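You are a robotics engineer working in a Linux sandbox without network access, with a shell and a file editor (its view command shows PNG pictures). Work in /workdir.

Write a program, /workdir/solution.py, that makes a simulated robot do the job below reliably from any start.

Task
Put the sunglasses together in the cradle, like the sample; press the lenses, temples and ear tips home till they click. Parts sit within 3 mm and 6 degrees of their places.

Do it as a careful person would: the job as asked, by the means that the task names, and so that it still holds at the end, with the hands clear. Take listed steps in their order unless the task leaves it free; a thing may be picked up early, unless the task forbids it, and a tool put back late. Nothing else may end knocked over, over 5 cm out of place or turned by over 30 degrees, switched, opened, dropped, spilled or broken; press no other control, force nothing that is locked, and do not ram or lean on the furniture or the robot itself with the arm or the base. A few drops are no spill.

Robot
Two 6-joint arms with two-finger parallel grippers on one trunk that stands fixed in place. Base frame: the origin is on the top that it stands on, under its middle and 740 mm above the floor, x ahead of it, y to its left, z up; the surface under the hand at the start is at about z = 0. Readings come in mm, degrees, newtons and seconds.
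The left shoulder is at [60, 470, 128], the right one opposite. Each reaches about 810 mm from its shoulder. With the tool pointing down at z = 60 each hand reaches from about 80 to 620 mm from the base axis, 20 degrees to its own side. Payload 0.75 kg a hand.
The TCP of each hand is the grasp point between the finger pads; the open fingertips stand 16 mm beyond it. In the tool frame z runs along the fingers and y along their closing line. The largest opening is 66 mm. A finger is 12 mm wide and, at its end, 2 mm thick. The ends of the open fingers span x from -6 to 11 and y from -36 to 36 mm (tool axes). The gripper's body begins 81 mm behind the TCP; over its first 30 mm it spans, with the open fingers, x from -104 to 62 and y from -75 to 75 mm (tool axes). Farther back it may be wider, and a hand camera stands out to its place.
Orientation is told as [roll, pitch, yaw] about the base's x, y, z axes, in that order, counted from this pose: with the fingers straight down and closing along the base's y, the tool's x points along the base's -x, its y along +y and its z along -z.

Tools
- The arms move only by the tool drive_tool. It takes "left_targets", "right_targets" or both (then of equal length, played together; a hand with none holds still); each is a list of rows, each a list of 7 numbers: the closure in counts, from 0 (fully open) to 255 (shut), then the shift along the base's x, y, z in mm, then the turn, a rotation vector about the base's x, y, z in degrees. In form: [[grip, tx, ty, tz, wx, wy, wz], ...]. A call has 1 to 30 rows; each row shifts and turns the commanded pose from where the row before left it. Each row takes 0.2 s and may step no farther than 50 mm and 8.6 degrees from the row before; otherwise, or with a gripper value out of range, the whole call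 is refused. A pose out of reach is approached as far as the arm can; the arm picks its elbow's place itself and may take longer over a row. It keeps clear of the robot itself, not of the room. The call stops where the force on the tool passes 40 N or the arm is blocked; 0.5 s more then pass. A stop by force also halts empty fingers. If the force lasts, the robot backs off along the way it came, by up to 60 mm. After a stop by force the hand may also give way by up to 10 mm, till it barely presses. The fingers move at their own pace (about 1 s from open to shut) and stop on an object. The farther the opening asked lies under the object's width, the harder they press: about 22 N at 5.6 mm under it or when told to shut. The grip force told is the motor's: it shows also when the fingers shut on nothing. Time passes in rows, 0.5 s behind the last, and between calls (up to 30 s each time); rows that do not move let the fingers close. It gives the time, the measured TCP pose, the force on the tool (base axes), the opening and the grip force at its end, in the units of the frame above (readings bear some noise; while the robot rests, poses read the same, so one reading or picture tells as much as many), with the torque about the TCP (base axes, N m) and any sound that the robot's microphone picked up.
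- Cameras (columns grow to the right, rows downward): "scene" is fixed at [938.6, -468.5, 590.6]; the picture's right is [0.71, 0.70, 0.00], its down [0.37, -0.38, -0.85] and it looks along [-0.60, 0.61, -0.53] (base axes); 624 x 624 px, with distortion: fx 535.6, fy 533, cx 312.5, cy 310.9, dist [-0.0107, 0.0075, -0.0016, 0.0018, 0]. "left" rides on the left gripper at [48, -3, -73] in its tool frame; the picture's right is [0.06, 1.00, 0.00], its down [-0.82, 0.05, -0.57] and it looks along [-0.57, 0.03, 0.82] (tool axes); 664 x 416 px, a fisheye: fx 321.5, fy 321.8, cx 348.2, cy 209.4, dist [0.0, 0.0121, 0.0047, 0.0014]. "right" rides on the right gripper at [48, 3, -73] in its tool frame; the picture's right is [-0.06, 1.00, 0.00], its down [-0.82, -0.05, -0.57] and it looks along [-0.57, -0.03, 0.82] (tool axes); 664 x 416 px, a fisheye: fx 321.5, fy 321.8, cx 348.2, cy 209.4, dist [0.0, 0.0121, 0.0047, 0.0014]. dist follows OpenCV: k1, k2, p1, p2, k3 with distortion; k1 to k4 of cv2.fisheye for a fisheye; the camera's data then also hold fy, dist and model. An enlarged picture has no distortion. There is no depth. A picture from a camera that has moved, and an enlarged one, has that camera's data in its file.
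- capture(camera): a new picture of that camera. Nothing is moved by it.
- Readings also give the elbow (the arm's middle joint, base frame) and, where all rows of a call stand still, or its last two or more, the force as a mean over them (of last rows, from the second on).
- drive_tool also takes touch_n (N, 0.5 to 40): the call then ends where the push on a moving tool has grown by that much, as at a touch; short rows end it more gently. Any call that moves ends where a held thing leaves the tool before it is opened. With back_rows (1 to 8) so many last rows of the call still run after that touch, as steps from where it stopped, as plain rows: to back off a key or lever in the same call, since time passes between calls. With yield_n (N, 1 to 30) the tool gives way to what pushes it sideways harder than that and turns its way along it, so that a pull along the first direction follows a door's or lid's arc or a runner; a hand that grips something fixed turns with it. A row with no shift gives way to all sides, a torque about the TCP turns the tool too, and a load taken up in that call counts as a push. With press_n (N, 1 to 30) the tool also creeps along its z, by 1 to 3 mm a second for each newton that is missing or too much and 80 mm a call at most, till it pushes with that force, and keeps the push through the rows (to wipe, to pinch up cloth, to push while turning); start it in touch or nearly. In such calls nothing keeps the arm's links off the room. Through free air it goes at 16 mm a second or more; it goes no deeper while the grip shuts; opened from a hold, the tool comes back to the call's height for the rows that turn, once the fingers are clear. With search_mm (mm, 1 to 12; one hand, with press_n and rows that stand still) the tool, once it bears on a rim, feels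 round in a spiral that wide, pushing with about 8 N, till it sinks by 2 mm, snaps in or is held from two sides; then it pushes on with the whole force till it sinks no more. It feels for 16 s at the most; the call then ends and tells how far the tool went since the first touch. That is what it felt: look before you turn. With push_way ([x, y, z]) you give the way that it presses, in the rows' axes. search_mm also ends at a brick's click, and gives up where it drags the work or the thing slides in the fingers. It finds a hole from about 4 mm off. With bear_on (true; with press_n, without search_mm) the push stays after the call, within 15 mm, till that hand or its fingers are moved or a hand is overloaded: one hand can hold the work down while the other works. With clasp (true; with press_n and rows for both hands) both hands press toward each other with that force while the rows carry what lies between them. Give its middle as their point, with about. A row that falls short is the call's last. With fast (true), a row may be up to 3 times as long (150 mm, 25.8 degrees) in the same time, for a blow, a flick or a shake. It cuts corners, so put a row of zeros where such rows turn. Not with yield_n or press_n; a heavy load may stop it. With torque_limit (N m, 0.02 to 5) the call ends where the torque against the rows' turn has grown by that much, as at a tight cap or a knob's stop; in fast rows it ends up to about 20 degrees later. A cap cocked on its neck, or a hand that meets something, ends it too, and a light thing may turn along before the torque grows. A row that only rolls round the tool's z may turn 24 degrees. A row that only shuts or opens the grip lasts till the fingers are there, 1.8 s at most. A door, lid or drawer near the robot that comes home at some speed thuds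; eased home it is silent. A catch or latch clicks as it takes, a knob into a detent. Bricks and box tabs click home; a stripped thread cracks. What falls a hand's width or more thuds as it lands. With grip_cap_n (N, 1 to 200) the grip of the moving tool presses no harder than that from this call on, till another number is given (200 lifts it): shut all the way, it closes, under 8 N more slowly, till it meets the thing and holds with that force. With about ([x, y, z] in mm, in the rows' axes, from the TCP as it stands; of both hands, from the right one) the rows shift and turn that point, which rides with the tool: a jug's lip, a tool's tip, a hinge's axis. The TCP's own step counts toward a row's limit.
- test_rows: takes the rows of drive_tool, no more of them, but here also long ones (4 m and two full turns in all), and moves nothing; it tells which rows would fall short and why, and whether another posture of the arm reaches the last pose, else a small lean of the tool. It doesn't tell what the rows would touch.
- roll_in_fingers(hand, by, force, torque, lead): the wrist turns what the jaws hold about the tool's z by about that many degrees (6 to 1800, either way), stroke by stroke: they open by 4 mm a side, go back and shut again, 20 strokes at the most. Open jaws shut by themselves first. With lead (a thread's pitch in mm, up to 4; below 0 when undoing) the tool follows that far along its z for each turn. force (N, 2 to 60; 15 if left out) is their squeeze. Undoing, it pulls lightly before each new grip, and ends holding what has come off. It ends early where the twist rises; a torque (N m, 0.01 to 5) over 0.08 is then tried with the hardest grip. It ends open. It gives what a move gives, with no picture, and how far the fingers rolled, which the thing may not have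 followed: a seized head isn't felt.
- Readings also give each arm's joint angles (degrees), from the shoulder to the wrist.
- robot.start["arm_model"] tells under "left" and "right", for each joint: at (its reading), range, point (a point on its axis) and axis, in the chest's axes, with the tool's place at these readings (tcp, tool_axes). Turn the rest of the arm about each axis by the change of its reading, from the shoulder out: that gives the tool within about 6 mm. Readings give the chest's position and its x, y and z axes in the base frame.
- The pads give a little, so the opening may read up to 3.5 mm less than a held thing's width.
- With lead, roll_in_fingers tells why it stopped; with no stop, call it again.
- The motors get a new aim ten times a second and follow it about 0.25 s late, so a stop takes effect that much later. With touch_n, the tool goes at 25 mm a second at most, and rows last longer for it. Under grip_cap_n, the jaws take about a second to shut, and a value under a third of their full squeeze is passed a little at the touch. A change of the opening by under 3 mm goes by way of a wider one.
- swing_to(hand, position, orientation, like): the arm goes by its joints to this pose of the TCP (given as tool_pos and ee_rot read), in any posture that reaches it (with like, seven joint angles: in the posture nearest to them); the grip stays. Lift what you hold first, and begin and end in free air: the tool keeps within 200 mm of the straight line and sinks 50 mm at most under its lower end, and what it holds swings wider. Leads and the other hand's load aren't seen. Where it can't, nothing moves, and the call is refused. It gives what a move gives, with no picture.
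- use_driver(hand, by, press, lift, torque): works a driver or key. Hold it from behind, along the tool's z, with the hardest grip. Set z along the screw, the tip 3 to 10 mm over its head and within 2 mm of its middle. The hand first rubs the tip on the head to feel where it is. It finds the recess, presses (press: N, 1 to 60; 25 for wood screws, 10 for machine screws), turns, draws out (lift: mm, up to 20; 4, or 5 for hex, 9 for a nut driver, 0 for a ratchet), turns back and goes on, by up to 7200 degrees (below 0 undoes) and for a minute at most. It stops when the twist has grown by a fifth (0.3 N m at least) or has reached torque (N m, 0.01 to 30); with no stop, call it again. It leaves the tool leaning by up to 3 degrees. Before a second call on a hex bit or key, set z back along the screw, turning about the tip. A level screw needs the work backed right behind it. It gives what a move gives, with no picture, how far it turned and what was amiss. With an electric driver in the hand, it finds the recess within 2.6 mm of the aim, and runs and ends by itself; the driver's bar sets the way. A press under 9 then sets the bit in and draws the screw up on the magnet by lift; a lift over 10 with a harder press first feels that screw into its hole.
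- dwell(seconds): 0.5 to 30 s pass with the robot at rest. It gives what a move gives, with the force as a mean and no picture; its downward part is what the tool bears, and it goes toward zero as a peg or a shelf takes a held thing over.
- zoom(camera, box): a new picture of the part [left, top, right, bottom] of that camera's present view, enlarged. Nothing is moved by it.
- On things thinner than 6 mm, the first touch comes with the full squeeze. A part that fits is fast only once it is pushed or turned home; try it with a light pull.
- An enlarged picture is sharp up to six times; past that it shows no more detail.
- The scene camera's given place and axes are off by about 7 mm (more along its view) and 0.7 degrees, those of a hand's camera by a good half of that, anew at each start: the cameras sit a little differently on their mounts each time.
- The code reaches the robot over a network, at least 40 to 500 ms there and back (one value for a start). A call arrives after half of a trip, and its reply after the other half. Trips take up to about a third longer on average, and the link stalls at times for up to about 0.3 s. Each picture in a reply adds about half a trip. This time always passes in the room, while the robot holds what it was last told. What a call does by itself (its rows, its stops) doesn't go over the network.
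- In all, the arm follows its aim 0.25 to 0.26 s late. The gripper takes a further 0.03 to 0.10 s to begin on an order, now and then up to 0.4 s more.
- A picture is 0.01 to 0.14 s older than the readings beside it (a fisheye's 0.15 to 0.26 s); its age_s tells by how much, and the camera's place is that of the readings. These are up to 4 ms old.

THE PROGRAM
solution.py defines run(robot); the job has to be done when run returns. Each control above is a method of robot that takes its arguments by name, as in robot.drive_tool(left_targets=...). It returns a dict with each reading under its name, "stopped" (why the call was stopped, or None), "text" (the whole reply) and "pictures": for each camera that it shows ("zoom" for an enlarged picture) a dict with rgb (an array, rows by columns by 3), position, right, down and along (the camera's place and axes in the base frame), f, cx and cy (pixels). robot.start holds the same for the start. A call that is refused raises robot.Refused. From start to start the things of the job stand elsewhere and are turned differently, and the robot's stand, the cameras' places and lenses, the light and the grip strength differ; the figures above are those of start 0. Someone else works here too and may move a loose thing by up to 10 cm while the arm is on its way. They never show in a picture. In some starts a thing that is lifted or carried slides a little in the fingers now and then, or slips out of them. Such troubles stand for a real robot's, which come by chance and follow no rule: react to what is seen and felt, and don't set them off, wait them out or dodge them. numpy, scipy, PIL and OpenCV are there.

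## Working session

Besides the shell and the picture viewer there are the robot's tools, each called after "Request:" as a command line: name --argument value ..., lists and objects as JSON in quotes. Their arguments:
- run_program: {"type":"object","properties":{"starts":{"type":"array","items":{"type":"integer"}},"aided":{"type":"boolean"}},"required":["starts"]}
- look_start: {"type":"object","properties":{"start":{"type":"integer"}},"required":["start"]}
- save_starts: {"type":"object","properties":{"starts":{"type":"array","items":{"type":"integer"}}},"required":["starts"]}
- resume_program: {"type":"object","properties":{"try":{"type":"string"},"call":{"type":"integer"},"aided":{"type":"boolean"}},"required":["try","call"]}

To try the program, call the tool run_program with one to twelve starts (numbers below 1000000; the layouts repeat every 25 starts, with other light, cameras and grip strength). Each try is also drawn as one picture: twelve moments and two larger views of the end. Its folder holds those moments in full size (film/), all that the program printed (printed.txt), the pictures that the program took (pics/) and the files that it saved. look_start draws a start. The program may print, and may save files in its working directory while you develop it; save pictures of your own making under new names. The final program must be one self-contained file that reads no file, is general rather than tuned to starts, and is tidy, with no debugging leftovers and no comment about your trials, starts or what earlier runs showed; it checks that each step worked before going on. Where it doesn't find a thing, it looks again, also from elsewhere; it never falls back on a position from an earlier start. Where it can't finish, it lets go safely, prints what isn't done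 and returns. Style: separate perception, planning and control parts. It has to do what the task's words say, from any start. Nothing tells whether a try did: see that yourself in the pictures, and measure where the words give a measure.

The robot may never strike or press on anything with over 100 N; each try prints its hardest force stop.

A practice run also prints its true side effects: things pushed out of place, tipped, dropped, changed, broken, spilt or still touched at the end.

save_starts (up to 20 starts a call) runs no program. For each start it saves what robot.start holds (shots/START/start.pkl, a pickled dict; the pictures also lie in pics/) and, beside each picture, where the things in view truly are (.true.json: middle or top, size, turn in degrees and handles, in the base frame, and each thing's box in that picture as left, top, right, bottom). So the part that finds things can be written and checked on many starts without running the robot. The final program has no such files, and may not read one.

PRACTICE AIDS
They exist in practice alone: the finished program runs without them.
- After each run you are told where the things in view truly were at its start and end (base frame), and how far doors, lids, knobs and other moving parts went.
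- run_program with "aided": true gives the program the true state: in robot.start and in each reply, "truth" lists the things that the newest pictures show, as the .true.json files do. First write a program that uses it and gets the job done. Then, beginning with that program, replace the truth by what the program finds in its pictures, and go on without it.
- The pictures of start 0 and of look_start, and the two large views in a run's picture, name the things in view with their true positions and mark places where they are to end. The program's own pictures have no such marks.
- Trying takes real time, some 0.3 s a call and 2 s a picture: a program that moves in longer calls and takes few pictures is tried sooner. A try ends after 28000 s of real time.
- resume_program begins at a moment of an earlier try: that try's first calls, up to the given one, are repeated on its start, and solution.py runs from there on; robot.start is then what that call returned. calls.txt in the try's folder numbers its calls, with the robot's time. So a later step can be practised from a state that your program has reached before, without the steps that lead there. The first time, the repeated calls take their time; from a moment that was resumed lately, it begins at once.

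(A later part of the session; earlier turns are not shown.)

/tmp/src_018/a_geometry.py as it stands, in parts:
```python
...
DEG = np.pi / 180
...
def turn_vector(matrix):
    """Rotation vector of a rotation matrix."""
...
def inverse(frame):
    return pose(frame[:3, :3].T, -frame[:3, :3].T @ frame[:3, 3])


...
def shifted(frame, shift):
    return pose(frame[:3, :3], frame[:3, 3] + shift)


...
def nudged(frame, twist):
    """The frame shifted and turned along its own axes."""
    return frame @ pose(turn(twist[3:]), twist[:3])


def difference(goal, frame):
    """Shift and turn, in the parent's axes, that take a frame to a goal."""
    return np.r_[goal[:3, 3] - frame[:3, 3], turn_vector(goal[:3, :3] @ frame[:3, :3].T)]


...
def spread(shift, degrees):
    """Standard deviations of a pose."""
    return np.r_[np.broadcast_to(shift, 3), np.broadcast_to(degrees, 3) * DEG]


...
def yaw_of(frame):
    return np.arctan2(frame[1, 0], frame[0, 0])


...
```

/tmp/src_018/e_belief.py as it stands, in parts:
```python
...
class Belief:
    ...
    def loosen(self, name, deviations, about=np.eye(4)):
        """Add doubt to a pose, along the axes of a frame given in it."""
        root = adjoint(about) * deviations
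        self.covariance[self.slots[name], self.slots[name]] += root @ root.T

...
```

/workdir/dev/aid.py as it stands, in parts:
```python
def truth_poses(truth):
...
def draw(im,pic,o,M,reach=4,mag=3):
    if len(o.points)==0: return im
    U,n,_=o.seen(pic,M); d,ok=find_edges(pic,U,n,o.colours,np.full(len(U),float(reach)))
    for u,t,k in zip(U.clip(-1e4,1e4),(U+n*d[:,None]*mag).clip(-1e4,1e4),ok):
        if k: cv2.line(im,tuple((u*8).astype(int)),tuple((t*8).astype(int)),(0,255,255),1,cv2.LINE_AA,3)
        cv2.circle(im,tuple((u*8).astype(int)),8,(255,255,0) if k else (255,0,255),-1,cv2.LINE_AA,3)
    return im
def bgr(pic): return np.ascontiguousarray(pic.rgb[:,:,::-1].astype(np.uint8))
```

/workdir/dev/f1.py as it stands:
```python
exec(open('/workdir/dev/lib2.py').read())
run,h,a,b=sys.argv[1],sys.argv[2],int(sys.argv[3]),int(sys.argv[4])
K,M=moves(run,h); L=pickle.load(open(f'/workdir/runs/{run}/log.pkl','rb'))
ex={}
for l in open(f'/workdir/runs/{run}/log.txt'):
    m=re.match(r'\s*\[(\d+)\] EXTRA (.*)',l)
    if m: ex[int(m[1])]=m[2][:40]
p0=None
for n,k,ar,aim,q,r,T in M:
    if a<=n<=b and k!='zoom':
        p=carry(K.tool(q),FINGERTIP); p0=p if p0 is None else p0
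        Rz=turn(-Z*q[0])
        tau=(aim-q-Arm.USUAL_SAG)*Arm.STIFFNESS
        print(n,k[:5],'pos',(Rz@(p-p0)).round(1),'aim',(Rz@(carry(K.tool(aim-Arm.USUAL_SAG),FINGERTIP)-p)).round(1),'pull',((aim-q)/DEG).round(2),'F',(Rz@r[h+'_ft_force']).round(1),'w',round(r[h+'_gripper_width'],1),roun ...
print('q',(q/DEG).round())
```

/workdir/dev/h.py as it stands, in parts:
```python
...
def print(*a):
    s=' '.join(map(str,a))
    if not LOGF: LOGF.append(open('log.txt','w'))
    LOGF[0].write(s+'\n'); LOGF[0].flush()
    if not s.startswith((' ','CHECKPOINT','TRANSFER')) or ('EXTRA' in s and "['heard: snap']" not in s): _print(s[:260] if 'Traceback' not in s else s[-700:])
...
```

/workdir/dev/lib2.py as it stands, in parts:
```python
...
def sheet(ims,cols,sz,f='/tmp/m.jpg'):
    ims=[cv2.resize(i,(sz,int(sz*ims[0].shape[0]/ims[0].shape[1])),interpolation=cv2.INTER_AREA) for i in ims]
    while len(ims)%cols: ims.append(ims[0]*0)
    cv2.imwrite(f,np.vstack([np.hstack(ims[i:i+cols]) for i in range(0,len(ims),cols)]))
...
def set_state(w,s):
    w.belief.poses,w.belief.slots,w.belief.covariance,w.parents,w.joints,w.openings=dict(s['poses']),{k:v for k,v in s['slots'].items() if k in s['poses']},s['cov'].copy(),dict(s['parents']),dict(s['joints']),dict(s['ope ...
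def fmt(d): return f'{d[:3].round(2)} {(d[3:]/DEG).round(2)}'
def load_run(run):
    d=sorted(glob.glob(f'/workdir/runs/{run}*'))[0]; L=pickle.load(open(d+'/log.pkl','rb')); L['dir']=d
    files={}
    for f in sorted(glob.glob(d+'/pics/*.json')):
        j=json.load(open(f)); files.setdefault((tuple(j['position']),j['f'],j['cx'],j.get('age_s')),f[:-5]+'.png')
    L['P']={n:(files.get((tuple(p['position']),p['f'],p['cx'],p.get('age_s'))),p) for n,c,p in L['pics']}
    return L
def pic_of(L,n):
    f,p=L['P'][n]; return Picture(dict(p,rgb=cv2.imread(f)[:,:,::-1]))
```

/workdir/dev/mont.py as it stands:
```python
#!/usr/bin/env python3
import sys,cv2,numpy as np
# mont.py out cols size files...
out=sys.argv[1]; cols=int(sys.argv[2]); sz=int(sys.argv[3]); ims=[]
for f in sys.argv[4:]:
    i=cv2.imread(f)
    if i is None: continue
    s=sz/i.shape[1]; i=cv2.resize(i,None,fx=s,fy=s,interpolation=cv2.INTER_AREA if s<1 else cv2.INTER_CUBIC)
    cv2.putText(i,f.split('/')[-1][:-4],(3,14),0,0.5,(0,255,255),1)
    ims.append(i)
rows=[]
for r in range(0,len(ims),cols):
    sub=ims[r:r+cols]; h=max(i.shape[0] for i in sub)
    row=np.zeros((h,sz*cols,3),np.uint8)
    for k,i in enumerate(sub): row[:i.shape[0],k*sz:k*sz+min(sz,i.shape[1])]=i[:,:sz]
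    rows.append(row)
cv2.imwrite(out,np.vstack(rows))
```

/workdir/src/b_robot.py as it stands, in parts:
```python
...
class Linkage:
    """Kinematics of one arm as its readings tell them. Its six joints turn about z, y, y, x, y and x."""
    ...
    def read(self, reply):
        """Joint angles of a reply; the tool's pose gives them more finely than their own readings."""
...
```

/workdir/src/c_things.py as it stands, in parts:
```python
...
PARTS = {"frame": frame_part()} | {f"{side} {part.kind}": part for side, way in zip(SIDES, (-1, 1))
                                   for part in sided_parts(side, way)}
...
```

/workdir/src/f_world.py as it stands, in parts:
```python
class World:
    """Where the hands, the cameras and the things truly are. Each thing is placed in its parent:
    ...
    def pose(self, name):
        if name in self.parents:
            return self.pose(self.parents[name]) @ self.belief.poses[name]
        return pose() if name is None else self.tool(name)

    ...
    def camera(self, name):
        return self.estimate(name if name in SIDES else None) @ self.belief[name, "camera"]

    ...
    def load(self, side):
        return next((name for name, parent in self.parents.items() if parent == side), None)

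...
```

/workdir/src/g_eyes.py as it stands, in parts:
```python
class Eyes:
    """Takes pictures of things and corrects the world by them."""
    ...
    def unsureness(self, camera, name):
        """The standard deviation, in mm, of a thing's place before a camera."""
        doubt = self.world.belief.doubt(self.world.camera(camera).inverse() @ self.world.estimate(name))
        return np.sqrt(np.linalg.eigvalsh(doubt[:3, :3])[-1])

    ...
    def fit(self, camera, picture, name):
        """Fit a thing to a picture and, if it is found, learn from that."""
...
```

View /tmp/m.jpg

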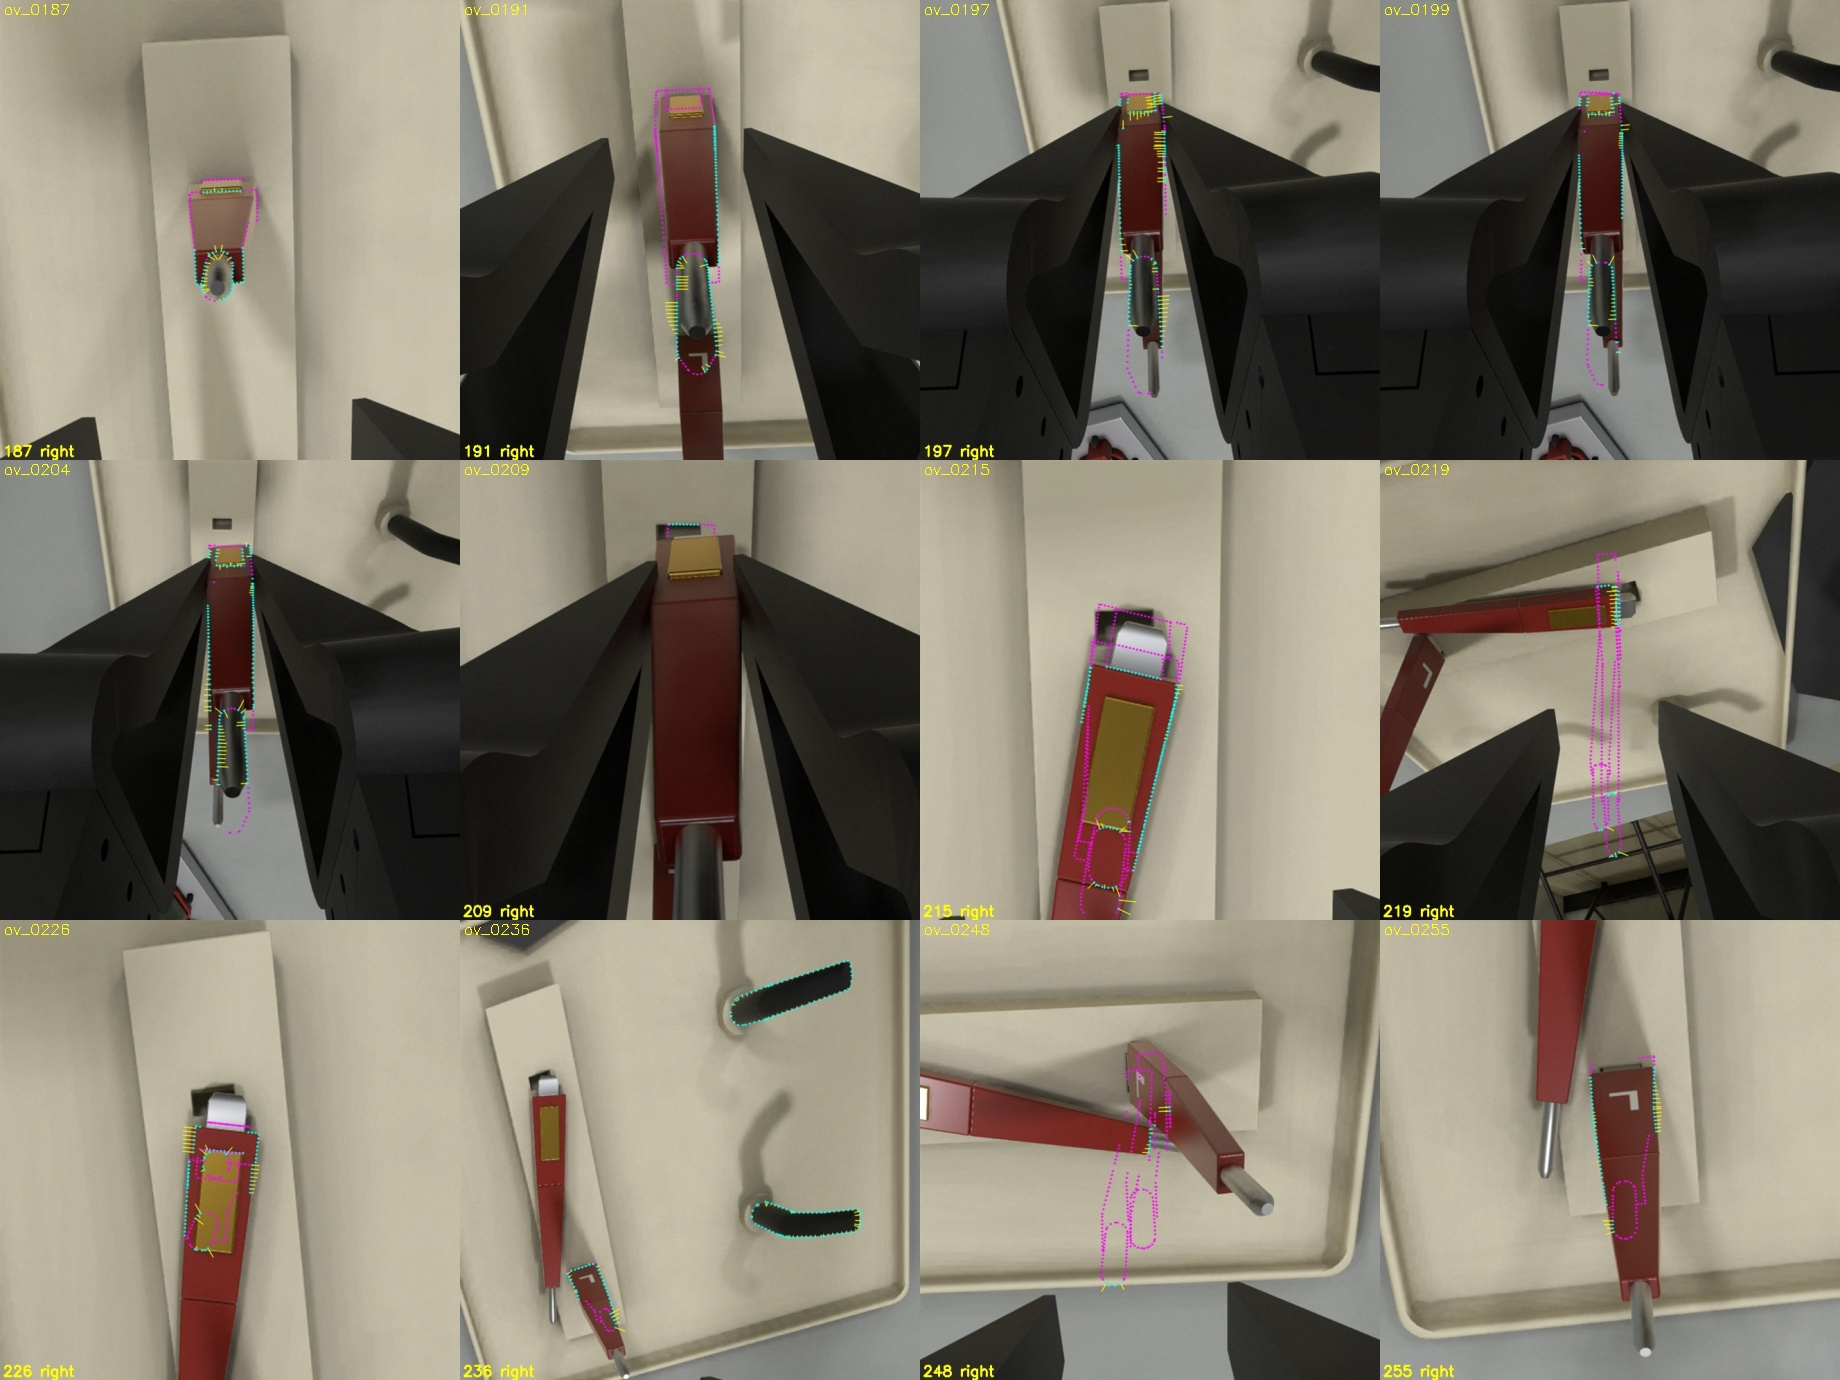

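```bash
cd /workdir; cat > dev/t5.py <<'E'
exec(open('/workdir/dev/lib2.py').read())
L=load_run('022_start109'); w=World(L['start'])
class R: start=L['start']
eyes=Eyes(R,w); ST={s['n']:s for s in L['studies'] if not s.get('search')}; ims=[]
for mode in (0,1):
    set_state(w,ST[187]['state'])
    if mode==0: w.belief.loosen('right temple',spread(.1,(3,3,1)))
    else: w.belief.loosen('temple tray',spread((3,3,0),(0,0,1)))
    for n in (187,191):
        w.joints=dict(ST[n]['state']['joints']); pic=pic_of(L,n); print(round(eyes.unsureness('right','right temple'),1),end=' '); f=eyes.fit('right',pic,'right temple'); print(n,round(f.support,2),fmt(f.twist),fmt(difference(w.belief.poses['right temple'],PARTS['right temple'].store.pose)))
        ims.append(draw(bgr(pic),pic,f.outline,nudged(f.guess,f.twist)))
sheet(ims,4,400)
E
python3 dev/t5.py; grep "confirm" runs/022_start109/log.txt | head -8 | cut -c1-150; python3 - <<'E'
import json,glob
for f in sorted(glob.glob('/workdir/runs/022_start109/pics/*zoom.json'))[:1]: print(open(f).read()[:600].replace('\n','').replace('  ',''))
E
```

```text
1.5 187 0.49 [-0.25  0.55  0.51] [-0.3  -0.35 -0.18] [0.71 0.01 0.01] [-0.1  -0.09  0.01]
1.5 191 0.51 [-1.11  1.73  1.07] [ 0.34 -2.46  0.06] [0.71 0.04 0.02] [ 0.25 -2.37  0.29]
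3.2 187 0.52 [-0.37  1.11  0.68] [ 0.06 -0.19  0.06] [0.7  0.01 0.01] [-0.09 -0.11  0.  ]
1.1 191 0.48 [-1.43  0.4   1.59] [ 0.11  0.01 -0.59] [0.7  0.01 0.01] [-0.09 -0.11  0.  ]
  [4] s confirm sample True score 0.88 0.68 0.39 [409. -25.  30.] -73 0
  [30] l confirm lens tray False score 0.76 0.15 0.20 0.11 0.32 [ 537. -234.    0.] -78 0
  [32] l confirm lens tray False score 0.72 0.52 0.04 [  90. -249.    0.] -48 0
  [34] l confirm temple tray True score 0.77 0.96 1.00 0.55 0.83 [  56. -249.   -0.] -107 0
  [36] l confirm cradle True score 0.99 0.99 [228.  40.  14.] 93 0
  [41] l confirm lens tray False score 0.78 0.22 0.24 0.06 0.11 [ 528. -264.    0.] -72 0
  [43] l confirm lens tray False score 0.78 0.67 0.34 0.38 0.00 [336. -69.   0.] 108 0
  [48] l confirm lens tray False score 0.78 0.60 0.45 [351. -84.   0.] 108 0
{"position": [-222.3, -674.4, 629.4], "right": [0.9124, -0.4093, 0.0], "down": [-0.2407, -0.5365, -0.8089], "along": [0.3311, 0.738, -0.588], "f": 2895.6, "cx": -596.7, "cy": 521.6, "age_s": 0.036}
```

View /tmp/m.jpg

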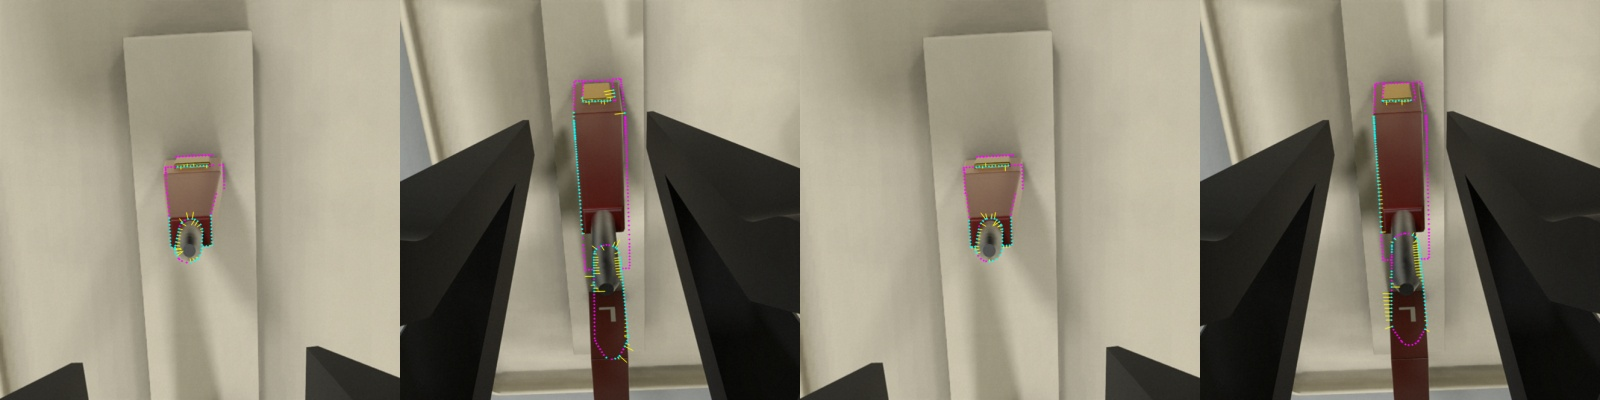

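```bash
cd /workdir; grep -v "settle\|CHECKP\|lower\|press\|width" runs/022_start109/log.txt | sed -n 13,62p | cut -c1-120; cat > dev/t6.py <<'E'
exec(open('/workdir/dev/lib2.py').read())
L=load_run(sys.argv[1]); w=World(L['start']); ST={s['n']:s for s in L['studies'] if not s.get('search')}
for n in map(int,sys.argv[3:]):
    n=min(k for k in ST if k>=n); set_state(w,ST[n]['state']); F=w.pose(sys.argv[2]); print(n,F[:3,3],yaw_of(F)/DEG,[ (turn_vector(w.belief.poses['right',j])@Linkage.AXES[j]/DEG).round(2) for j in range(6)],w.belief.poses['right',0][:3,3],w.belief.poses['right','camera'][:3,3])
print({k:(v[:3,3].round(1),round(yaw_of(v)/DEG)) for k,v in truth_poses(pickle.load(open('/workdir/shots/9/truth.pkl','rb'))).items()})
for s in range(25):
    p=pickle.load(open(f'/workdir/shots/{s}/start.pkl','rb'))['pictures']['scene']; print(s,np.round(p['position']),round(p['f']),p['rgb'].shape[:2],end='; ')
E
python3 dev/t6.py 022_start109 "temple tray" 40 178 187 191 | sed 's/np.float64//g'
```

```text
  [50] l confirm lens tray False score 0.76 0.25 0.18 0.23 0.15 [ 576. -249.    0.] -60 0
  [55] l confirm frame True score 0.81 0.97 0.19 0.96 0.10 0.08 0.08 [  1. 215.   9.] 86 17
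  [57] l confirm lens tray True score 0.93 0.43 0.40 0.98 0.97 [130. 307.   0.] -94 0
  [60] l sees cradle 1.00 n277 [-8.56 -2.98  0.36] [ 0.2 -0.1 -0.2] tr 9.02
  [64] r sees cradle 1.00 n194 [17.65 10.91 -4.9 ] [ 1.2 -1.6  5.9] tr 23.55
  [69] r confirm sample True score 0.86 0.74 0.21 [400. -44.  30.] -72 0
TRANSFER frame left 16.7 0 1.77 cradle move
  [74] l sees frame 0.89 n407 [-1.42  1.4  -2.91] [ 0.5 -0.7 -0.2] tr 2.66
  [78] l sees frame 0.89 n464 [0.11 0.38 0.5 ] [ 0.3 -0.5 -0. ] tr 0.58
  [87] l sees frame 0.95 n328 [ 0.11 -0.32  0.73] [-0.4 -0.2 -0.2] tr 0.68
  [90] l load frame True 0.91 0.91 1 [-0.  0.  0.] [0. 0. 0.] 16.3
  [92] l sees cradle 0.99 n183 [-0.83 -0.28 -0.2 ] [-0.1 -0.3 -0.1] tr 0.93
  [95] l sees cradle 0.98 n130 [-0.28 -0.02  0.11] [-0.1 -0.2 -0. ] tr 0.40
  [101] l sees frame 0.88 n468 [-0.39 -0.32 -0.03] [-0.1 -0.3  0.1] tr 0.54
TRANSFER left lens left 37.2 -4 2.2 frame move
  [105] l sees left lens 0.99 n188 [ 0.6  -0.56  0.12] [-0.   0.  -0.1] tr 0.82
  [109] l sees left lens 1.00 n258 [-0.05 -0.05 -0.08] [ 0.1 -0.   0. ] tr 0.09
  [115] l sees left lens 0.98 n191 [-0.29  0.29  0.05] [-0.3 -0.1  0.3] tr 0.43
  [118] l load left lens True 0.93 0.93 1 [0. 0. 0.] [0. 0. 0.] 35.5
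  [120] l sees frame 0.83 n245 [-0.65  0.5   0.61] [0.4 0.4 0.1] tr 0.76
  [123] l sees frame 0.90 n339 [-0.41  0.01  0.31] [ 0.1 -0.1  0. ] tr 0.45
  [132] EXTRA ['heard: snap'] None
  [138] l sees frame 0.82 n431 [ 1.03 -0.46 -0.  ] [ 0.  -0.1 -0.3] tr 1.23
TRANSFER right lens left 37.2 -20 3.48 frame move
  [142] l sees right lens 0.98 n191 [ 0.28 -0.13  0.04] [ 0.  -0.  -0.1] tr 0.33
  [146] l sees right lens 0.97 n255 [ 0.05 -0.19 -0.19] [ 0. -0.  0.] tr 0.23
  [152] l sees right lens 0.98 n189 [-0.55 -0.26 -0.06] [0.  0.1 1. ] tr 0.84
  [155] l load right lens True 0.97 0.97 1 [1.41 0.02 0.69] [-0.1 -0.8 -0.1] 35.2
  [157] l sees frame 0.77 n101 [-0.03 -0.37  0.22] [ 0. -0.  0.] tr 0.36
  [160] l sees frame 0.92 n245 [ 0.04  0.03 -0.44] [ 0.1  0.  -0.1] tr 0.25
  [173] EXTRA ['heard: snap'] None
  [179] l sees frame 0.62 n383 [ 0.79 -0.2  -0.31] [ 0.1 -0.1 -0.1] tr 0.86
  [183] r sees right temple 0.51 n62 [ 5.25 -3.06  1.38] [-0.7 -0.5 -0.5] tr 4.99
TRANSFER right temple right 11.9 -10 4.15 frame move
  [187] r sees right temple 0.51 n131 [-0.37  0.78  1.08] [-0.1 -0.2 -0.2] tr 1.35
  [191] r sees right temple 0.56 n242 [-0.04  1.41 -0.41] [ 0.8 -0.   0.4] tr 1.31
  [197] r sees right temple 0.48! n171 [-1.04  1.91 -0.01] [ 0.4  0.3 -2.4] tr 1.84
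  [199] r load right temple True 0.73 0.86 2 [-3.6  -2.29  3.52] [-0.2  2.7  5.9] 11.5
right temple: it has slid in the fingers
TRANSFER right temple right 12.5 -8 7.68 temple tray move
  [204] r load right temple True 0.77 0.77 1 [ 0.49 -0.08  0.22] [ 0.3 -2.2 -1.8] 11.5
  [206] r sees temple tray 0.41! n39 [-1.25 -0.17 -0.2 ] [-0.  -0.2  0.3] tr 1.46
  [209] r sees temple tray 0.45! n20 [-1.23 -0.15 -0.19] [-0.  -0.2  0.2] tr 1.43
  [215] r sees right temple 0.46! n262 [-1.43  1.1  -0.42] [ -1.3  -7.3 -11.5] tr 12.50
  [215] r sees right temple 0.69 n209 [-7.6   2.34 -2.25] [ -0.6  -1.9 -11.7] tr 10.77
TRANSFER right temple right 5.5 25 3.97 frame move
  [219] r sees right temple 0.07! n191 [-1.48 -0.09  0.24] [-0.1  0.3 -0.1] tr 1.43
  [219] r sees right temple 0.11! n193 [ -2.98 -10.53   2.1 ] [1.1 2.7 0.4] tr 10.11
right temple: the right temple is not seen where it was
  [226] r sees right temple 0.27! n87 [-1.1   0.23 -0.5 ] [-0.   0.2 -0. ] tr 1.01
41 [  50.87 -253.13    0.01] -107.64602959684322 [(-0.0), (0.0), (0.0), (-0.0), (-0.0), (0.0)] [ 0. -0.  0.] [ 50.37   0.09 -67.27]
179 [  74.38 -274.41    0.02] -103.89786519033994 [(0.22), (-0.28), (-0.71), (-2.47), (2.33), (6.31)] [-5.99  1.    0.51] [ 50.35   0.22 -67.31]
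187 [  69.07 -277.52   -0.  ] -104.59448111979279 [(0.42), (-0.24), (-0.54), (-2.59), (2.02), (6.78)] [-8.45  0.15  0.31] [ 50.38   0.23 -67.32]
191 [  70.1  -277.16   -0.  ] -104.51244466250482 [(0.48), (-0.25), (-0.31), (-2.95), (1.67), (6.81)] [-9.56  0.24  0.42] [ 50.38   0.24 -67.33]
{'cradle': (array([238.,  32.,  14.]), 97), 'sample': (array([401., -38.,  30.]), -72), 'frame': (array([  7.2, 205. ,   6.5]), 90), 'lens tray': (array([131.1, 306.2,   0. ]), -91), 'temple tray': (array([  79.7, -276.3,    0. ]), -103)}
0 [ 939. -468.  591.] 536 (624, 624); 1 [ 641. -937.  967.] 826 (624, 624); 2 [328. 508. 760.] 577 (624, 624); 3 [ 549.  842. 1015.] 826 (624, 624); 4 [ 636. -724.  600.] 568 (624, 624); 5 [ 831. -514.  843.] 550 (624, 624); 6 [-472. -431.  585.] 558 (624, 624); 7 [1050. -782.  949.] 826 (624, 624); 8 [1065.   11.  679.] 502 (624, 624); 9 [-817.  546. 1436.] 826 (624, 624); 10 [645. -97. 993.] 570 (624, 624); 11 [513. 658. 692.] 694 (624, 624); 12 [ 1258. -1061.   952.] 826 (624, 624); 13 [ 820.  751. 1045.] 826 (624, 624); 14 [1065. -703. 1104.] 776 (624, 624); 15 [ 732.  243. 1298.] 824 (624, 624); 16 [1098. -288.  720.] 477 (624, 624); 17 [-742.  643.  821.] 818 (624, 624); 18 [ 918. -132. 1113.] 774 (624, 624); 19 [715. 994. 821.] 826 (624, 624); 20 [ 356.  -22. 1042.] 651 (624, 624); 21 [1327. -462.  841.] 769 (624, 624); 22 [1173.  578. 1165.] 826 (624, 624); 23 [-565.  505.  750.] 681 (624, 624); 24 [  441. -1322.  1010.] 826 (624, 624); 
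```

```bash
cd /workdir; cat > dev/t5.py <<'E'
exec(open('/workdir/dev/lib2.py').read())
L=load_run('022_start109'); w=World(L['start'])
class R: start=L['start']
eyes=Eyes(R,w); ST={s['n']:s for s in L['studies'] if not s.get('search')}; ims=[]
for n in (183,187,191):
    res=[]
    for dz,dx in itertools.product((0,-4,-8,-12),(-9,-6,-3,0,3)):
        set_state(w,ST[183]['state']); w.joints=dict(ST[n]['state']['joints']); w.openings=dict(ST[n]['state']['openings']); P=w.belief.poses['right temple']
        w.belief.poses['right temple']=shifted(P,(dx+5,-2,dz)); w.belief.loosen('right temple',spread(3,(.5,.5,1))); E0=inverse(w.camera('right').pose)@w.pose('temple tray')@P
        pic=pic_of(L,n); f=eyes.fit('right',pic,'right temple'); res.append((f.support,f,inverse(E0)@nudged(f.guess,f.twist)))
    s,f,D=max(res,key=lambda r:r[0]); print(n,round(s,2),fmt(difference(D,pose()))); ims.append(draw(bgr(pic),pic,f.outline,nudged(f.guess,f.twist)))
ims+=[cv2.imread(L['dir']+f'/ov_{n:04d}.jpg') for n in (183,64,69)]
sheet(ims,3,480)
E
python3 dev/t5.py; head -12 runs/022_start109/log.txt | grep "sees" | cut -c1-150
```

```text
183 0.71 [  5.64   1.71 -12.64] [1.35 0.29 0.13]
187 0.63 [ 2.04 -0.81 -2.04] [-0.    0.4   0.13]
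191 0.95 [-0.98 -0.13 -5.64] [ 0.01  0.86 -0.57]
  [10] l sees left 1.00 n291 [-0.45  0.06  7.97] [0.1 0.2 0.3] tr 2.87
  [13] l sees left 1.00 n215 [ 0.08 -0.03 -0.04] [ 0.   0.1 -0. ] tr 0.09
  [18] r sees right 0.77 n264 [-3.37  1.17 -5.14] [0.2 0.7 1.4] tr 5.15
  [21] r sees right 0.63 n209 [-0.79  0.84  1.02] [-0.1 -0.4 -0. ] tr 1.19
```

View /tmp/m.jpg

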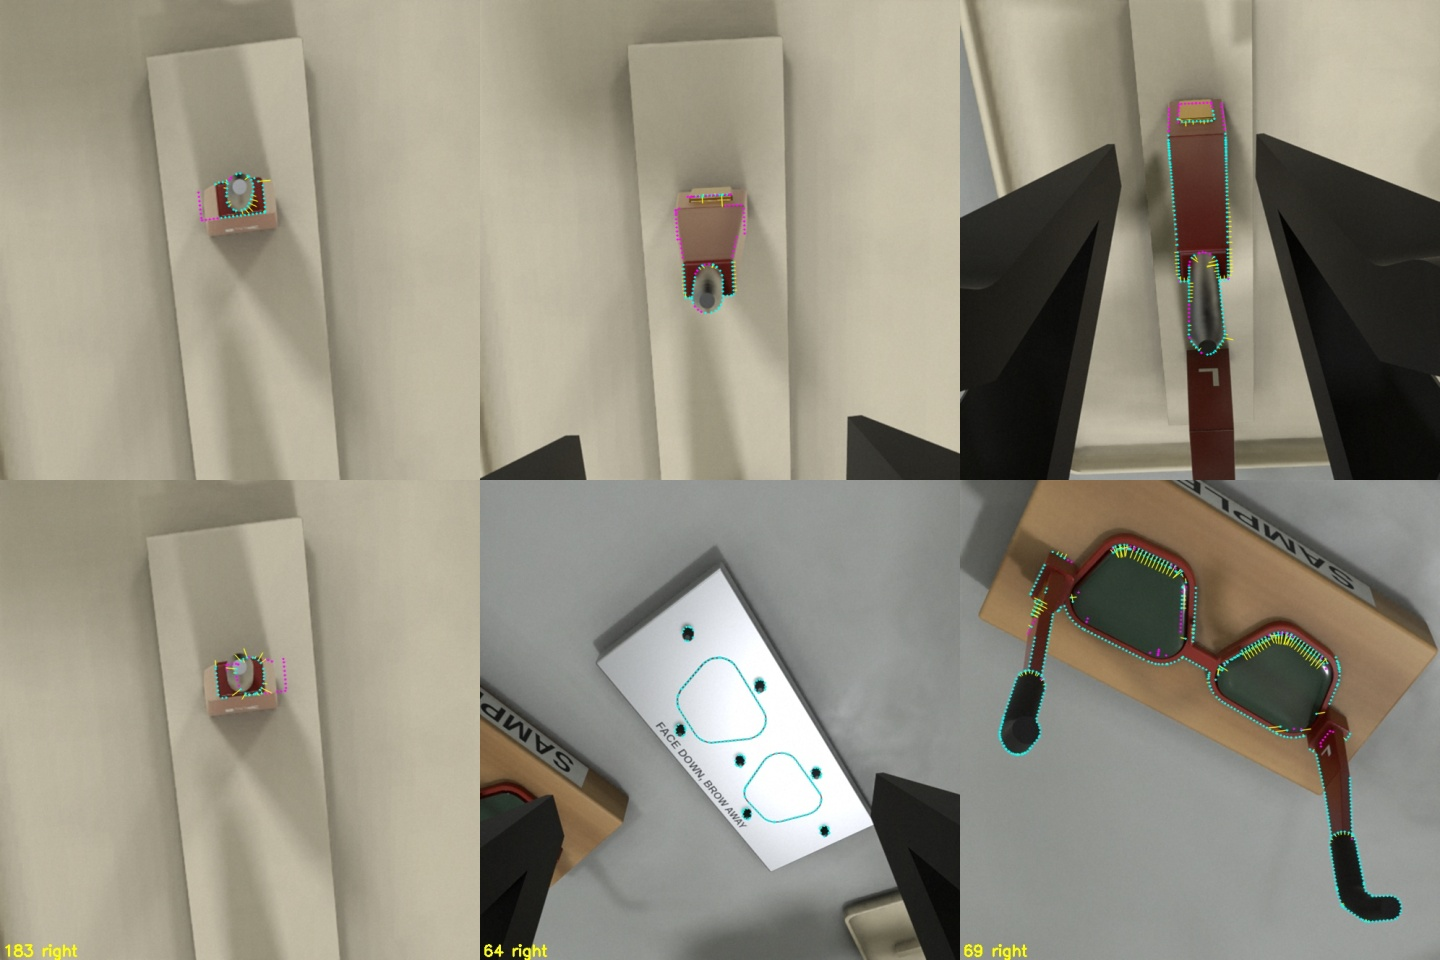

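```bash
cd /workdir; for d in runs/02[0-2]_*; do echo -n "$d "; grep "sees \(left\|right\) [01]" $d/log.txt | awk '{printf "%s ",$5}'; echo; done | grep -v "0.9. 0.9. 0.9. 0.9.\|1.00 1.00 1.00 1.00" | awk 'NF>1'; R=runs/022_start109;  python3 dev/mont.py /tmp/m.jpg 3 560 $R/ov_0018.jpg $R/ov_0021.jpg $R/ov_0013.jpg
```

```text
runs/020_start0 1.00 1.00 1.00 0.99 
runs/020_start10 0.97 0.98 1.00 1.00 
runs/020_start11 1.00 1.00 0.92 1.00 
runs/020_start13 1.00 1.00 0.91 0.99 
runs/020_start14 1.00 0.98 0.99 0.99 
runs/020_start5 1.00 1.00 0.99 0.89 
runs/020_start6 1.00 0.98 1.00 1.00 
runs/021_start0 1.00 1.00 1.00 0.99 
runs/021_start5 1.00 1.00 0.99 0.89 
runs/021_start6 1.00 0.98 1.00 1.00 
runs/022_start109 1.00 1.00 0.77 0.63 
runs/022_start110 0.98 0.98 1.00 1.00 
runs/022_start111 1.00 1.00 1.00 0.98 
runs/022_start113 1.00 0.96 0.92 1.00 
runs/022_start116 1.00 0.96 0.92 0.93 
runs/022_start121 1.00 0.93 0.94 0.91 
runs/022_start5 1.00 1.00 0.99 0.89 
```

View /tmp/m.jpg

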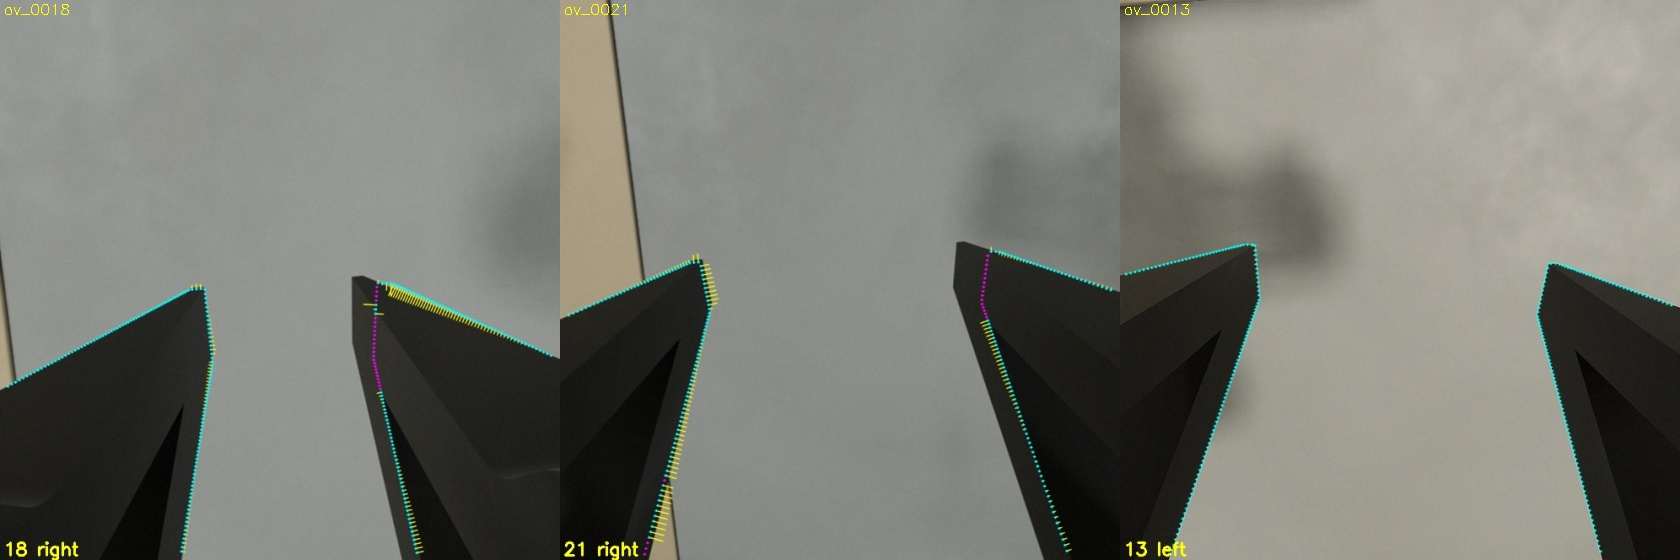

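```bash
cd /workdir; awk '/TRANSFER right lens/{f=1} f' runs/022_start113/log.txt | head -9 | cut -c1-110; python3 dev/f1.py 022_start113 right 127 133 | cut -c1-150; echo; grep -v "CHECKP\|settle" runs/022_start123/log.txt | awk '/TRANSFER right ear/{f=1} f' | head -36 | cut -c1-250; grep -n "\[33[0-9]\]\|\[29[0-9]\]" runs/022_start117/log.txt | head -3;  python3 dev/t6.py 022_start117 cradle 250 330 352 | head -4| sed 's/np.float64//g' | cut -c1-200
```

```text
TRANSFER right lens right 37.2 4 2.24 frame move
  [125] r sees right lens 1.00 n190 [ 0.05 -0.45 -0.16] [-0.1 -0.  -0.2] tr 0.50
  [129] r sees right lens 0.94 n262 [ 0.06  0.12 -0.08] [-0.   0.  -0.1] tr 0.15
     settle [ 0.02  0.27 -8.8 ]
     settle [-0.52  0.16 -0.71]
     settle [-0.5   0.51 -5.7 ]
     settle [-0.07  0.45  0.23]
   width 35.5
  [135] r sees right lens 0.98 n198 [0.93 0.43 0.46] [-0.1 -0.1 -0.7] tr 1.26
127 drive pos [0. 0. 0.] aim [-3.6  1.5 -6.4] pull [ 0.23 -0.17 -0.14 -0.   -0.03  0.02] F [ 1.3 -0.9  2.4] w 54.6 0 
128 dwell pos [-0.1  0.1 -0.8] aim [-3.4  1.4 -5.5] pull [ 0.19 -0.27 -0.18  0.03  0.05 -0.06] F [ 0.7 -0.4  2.6] w 54.6 0 
130 drive pos [ 0.4  0.1 -8.9] aim [-3.6  1.8 -6.3] pull [ 0.22 -0.15 -0.18  0.11  0.02 -0.16] F [ 1.4 -0.7  1.7] w 54.6 0 
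131 drive pos [  0.    0.2 -14.8] aim [-0.5  2.  -3.7] pull [ 0.24 -0.23 -0.65  0.13  0.04 -0.13] F [-2.6  0.   1.6] w 54.6 0 
132 drive pos [ -0.2   1.2 -16.5] aim [-0.2  1.1 -2. ] pull [ 0.18 -0.49 -0.66 -0.03  0.12 -0.16] F [-0.6  1.1  0. ] w 35.5 33 
133 drive pos [ 0.   1.8 11.5] aim [4.  0.5 6.5] pull [ 0.19 -1.43 -1.17 -0.24  0.24  0.42] F [-0.5 -0.8 -4.4] w 35.5 33 
q [ 10. -10.  90.  -0. 110.   0.]

TRANSFER right ear tip right 10 18 2.58 right temple move
  [293] r sees right ear tip 1.00 n144 [ 0.9   0.46 -0.4 ] [ 0.3 -0.3 -0. ] tr 0.84
  [297] r sees right ear tip 0.97 n204 [-0.2   0.17  0.01] [ 0.3 -0.2 -0.3] tr 0.42
  [298] EXTRA ["right hand out of reach, approached as far as the arm can: row 1 (row 1: the arm would meet the robot's body; short by 4.0 mm and 0.0 degrees)"] None
right ear tip: the right arm stopped: out of reach
TRANSFER right ear tip right 10 -9 4.01 right temple move
  [308] r sees right ear tip 1.00 n144 [ 0.12 -0.4   0.17] [-0.3  0.2 -0. ] tr 0.43
  [310] EXTRA ["right hand out of reach, approached as far as the arm can: row 5 (row 5: the arm would meet the robot's body; short by 5.0 mm and 0.0 degrees)"] None
right ear tip: the right arm stopped: out of reach
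TRANSFER right ear tip right 10 18 4.55 right temple move
  [319] r sees right ear tip 1.00 n157 [ 0.31  0.14 -0.11] [ 0.1 -0.1  0. ] tr 0.30
  [323] r sees right ear tip 0.96 n217 [-0.08  0.09 -0.04] [ 0.2 -0.1 -0.2] tr 0.23
  [324] EXTRA ["right hand out of reach, approached as far as the arm can: row 1 (row 1: the arm would meet the robot's body; short by 9.0 mm and 0.0 degrees)"] None
right ear tip: the right arm stopped: out of reach
TRANSFER right ear tip right 10 -45 5.1 right temple move
  [333] r sees right ear tip 0.87 n175 [ 0.13 -0.22  0.43] [-0.3 -0.2 -0.1] tr 0.32
  [337] r sees right ear tip 0.92 n245 [-0.07 -0.1   0.23] [-0.3  0.2 -0.1] tr 0.28
   width 8.7
  [343] r sees right ear tip 0.90 n131 [ 0.64 -1.98  0.17] [-4.9 -1.2  1.2] tr 2.22
  [346] r load right ear tip True 0.95 0.95 1 [-0.  0.  0.] [0. 0. 0.] 8.7
  [348] r sees right temple 0.93 n17 [-0.07  0.21  0.01] [-0.  -0.   0.1] tr 0.24
  [351] r sees right temple 0.53 n19 [-0.03  0.05  0.03] [-0. -0.  0.] tr 0.10
   lower (0, 0) [-0.26 -0.59 13.41]
   press 2 [-0.22  0.4   4.23]
  [355] EXTRA ['heard: snap'] None
   press 4 [-0.36  0.23 -0.54]
  [359] r sees right ear tip 0.93 n206 [-0.33 -0.12 -0.14] [-0.1  0.2 -1. ] tr 0.47
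TRANSFER left ear tip right 10 9 1.88 left temple move
  [362] r sees left ear tip 1.00 n147 [-0.47 -1.5  -0.25] [ 0.2 -0.1 -0.6] tr 1.88
  [366] r sees left ear tip 1.00 n227 [-0.48 -0.07  0.09] [ 0.1 -0.1  0. ] tr 0.60
   width 9.0
  [372] r sees left ear tip 1.00 n80 [-0.37 -0.03  0.16] [-0.  -0.4 -0.4] tr 0.66
  [375] r load left ear tip True 1.00 1.00 1 [0. 0. 0.] [0. 0. 0.] 9.0
  [377] r sees left temple 0.88 n79 [-0.15 -0.27  0.1 ] [0.  0.  0.1] tr 0.32
  [380] r sees left temple 0.91 n94 [0.13 0.07 0.04] [0.  0.  0.2] tr 0.20
   lower (0, 0) [-0.08 -0.29 12.67]
147:  [297] r sees right ear tip 0.53 n188 [-1.31 -0.93  0.27] [ 0.4 -0.1 -0.2] tr 1.89
172:  [330] l sees right ear tip 0.80 n201 [0.18 0.16 0.67] [-0.1  0.3 -0.1] tr 0.18
174:  [334] r sees left ear tip 0.04! n148 [-0.18  0.17 -0.03] [0. 0. 0.] tr 0.25
250 [175.26 -26.2   14.01] 76.45132098071859 [(0.32), (-0.11), (0.17), (-1.0), (-2.06), (2.94)] [-0.35 -1.83  0.23] [ 50.45   3.18 -75.13]
330 [185.42 -28.07  14.01] 84.76066399850896 [(0.32), (-0.09), (0.13), (-1.03), (-2.03), (2.94)] [ 0.82 -2.62  0.32] [ 50.47   3.2  -75.1 ]
352 [178.12 -26.74  14.01] 76.67023657441997 [(0.37), (-0.08), (0.12), (-1.07), (-2.03), (2.91)] [ 2.82 -1.6   0.34] [ 50.47   3.2  -75.11]
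{'cradle': (array([238.,  32.,  14.]), 97), 'sample': (array([401., -38.,  30.]), -72), 'frame': (array([  7.2, 205. ,   6.5]), 90), 'lens tray': (array([131.1, 306.2,   0. ]), -91), 'temple tray': (a
```

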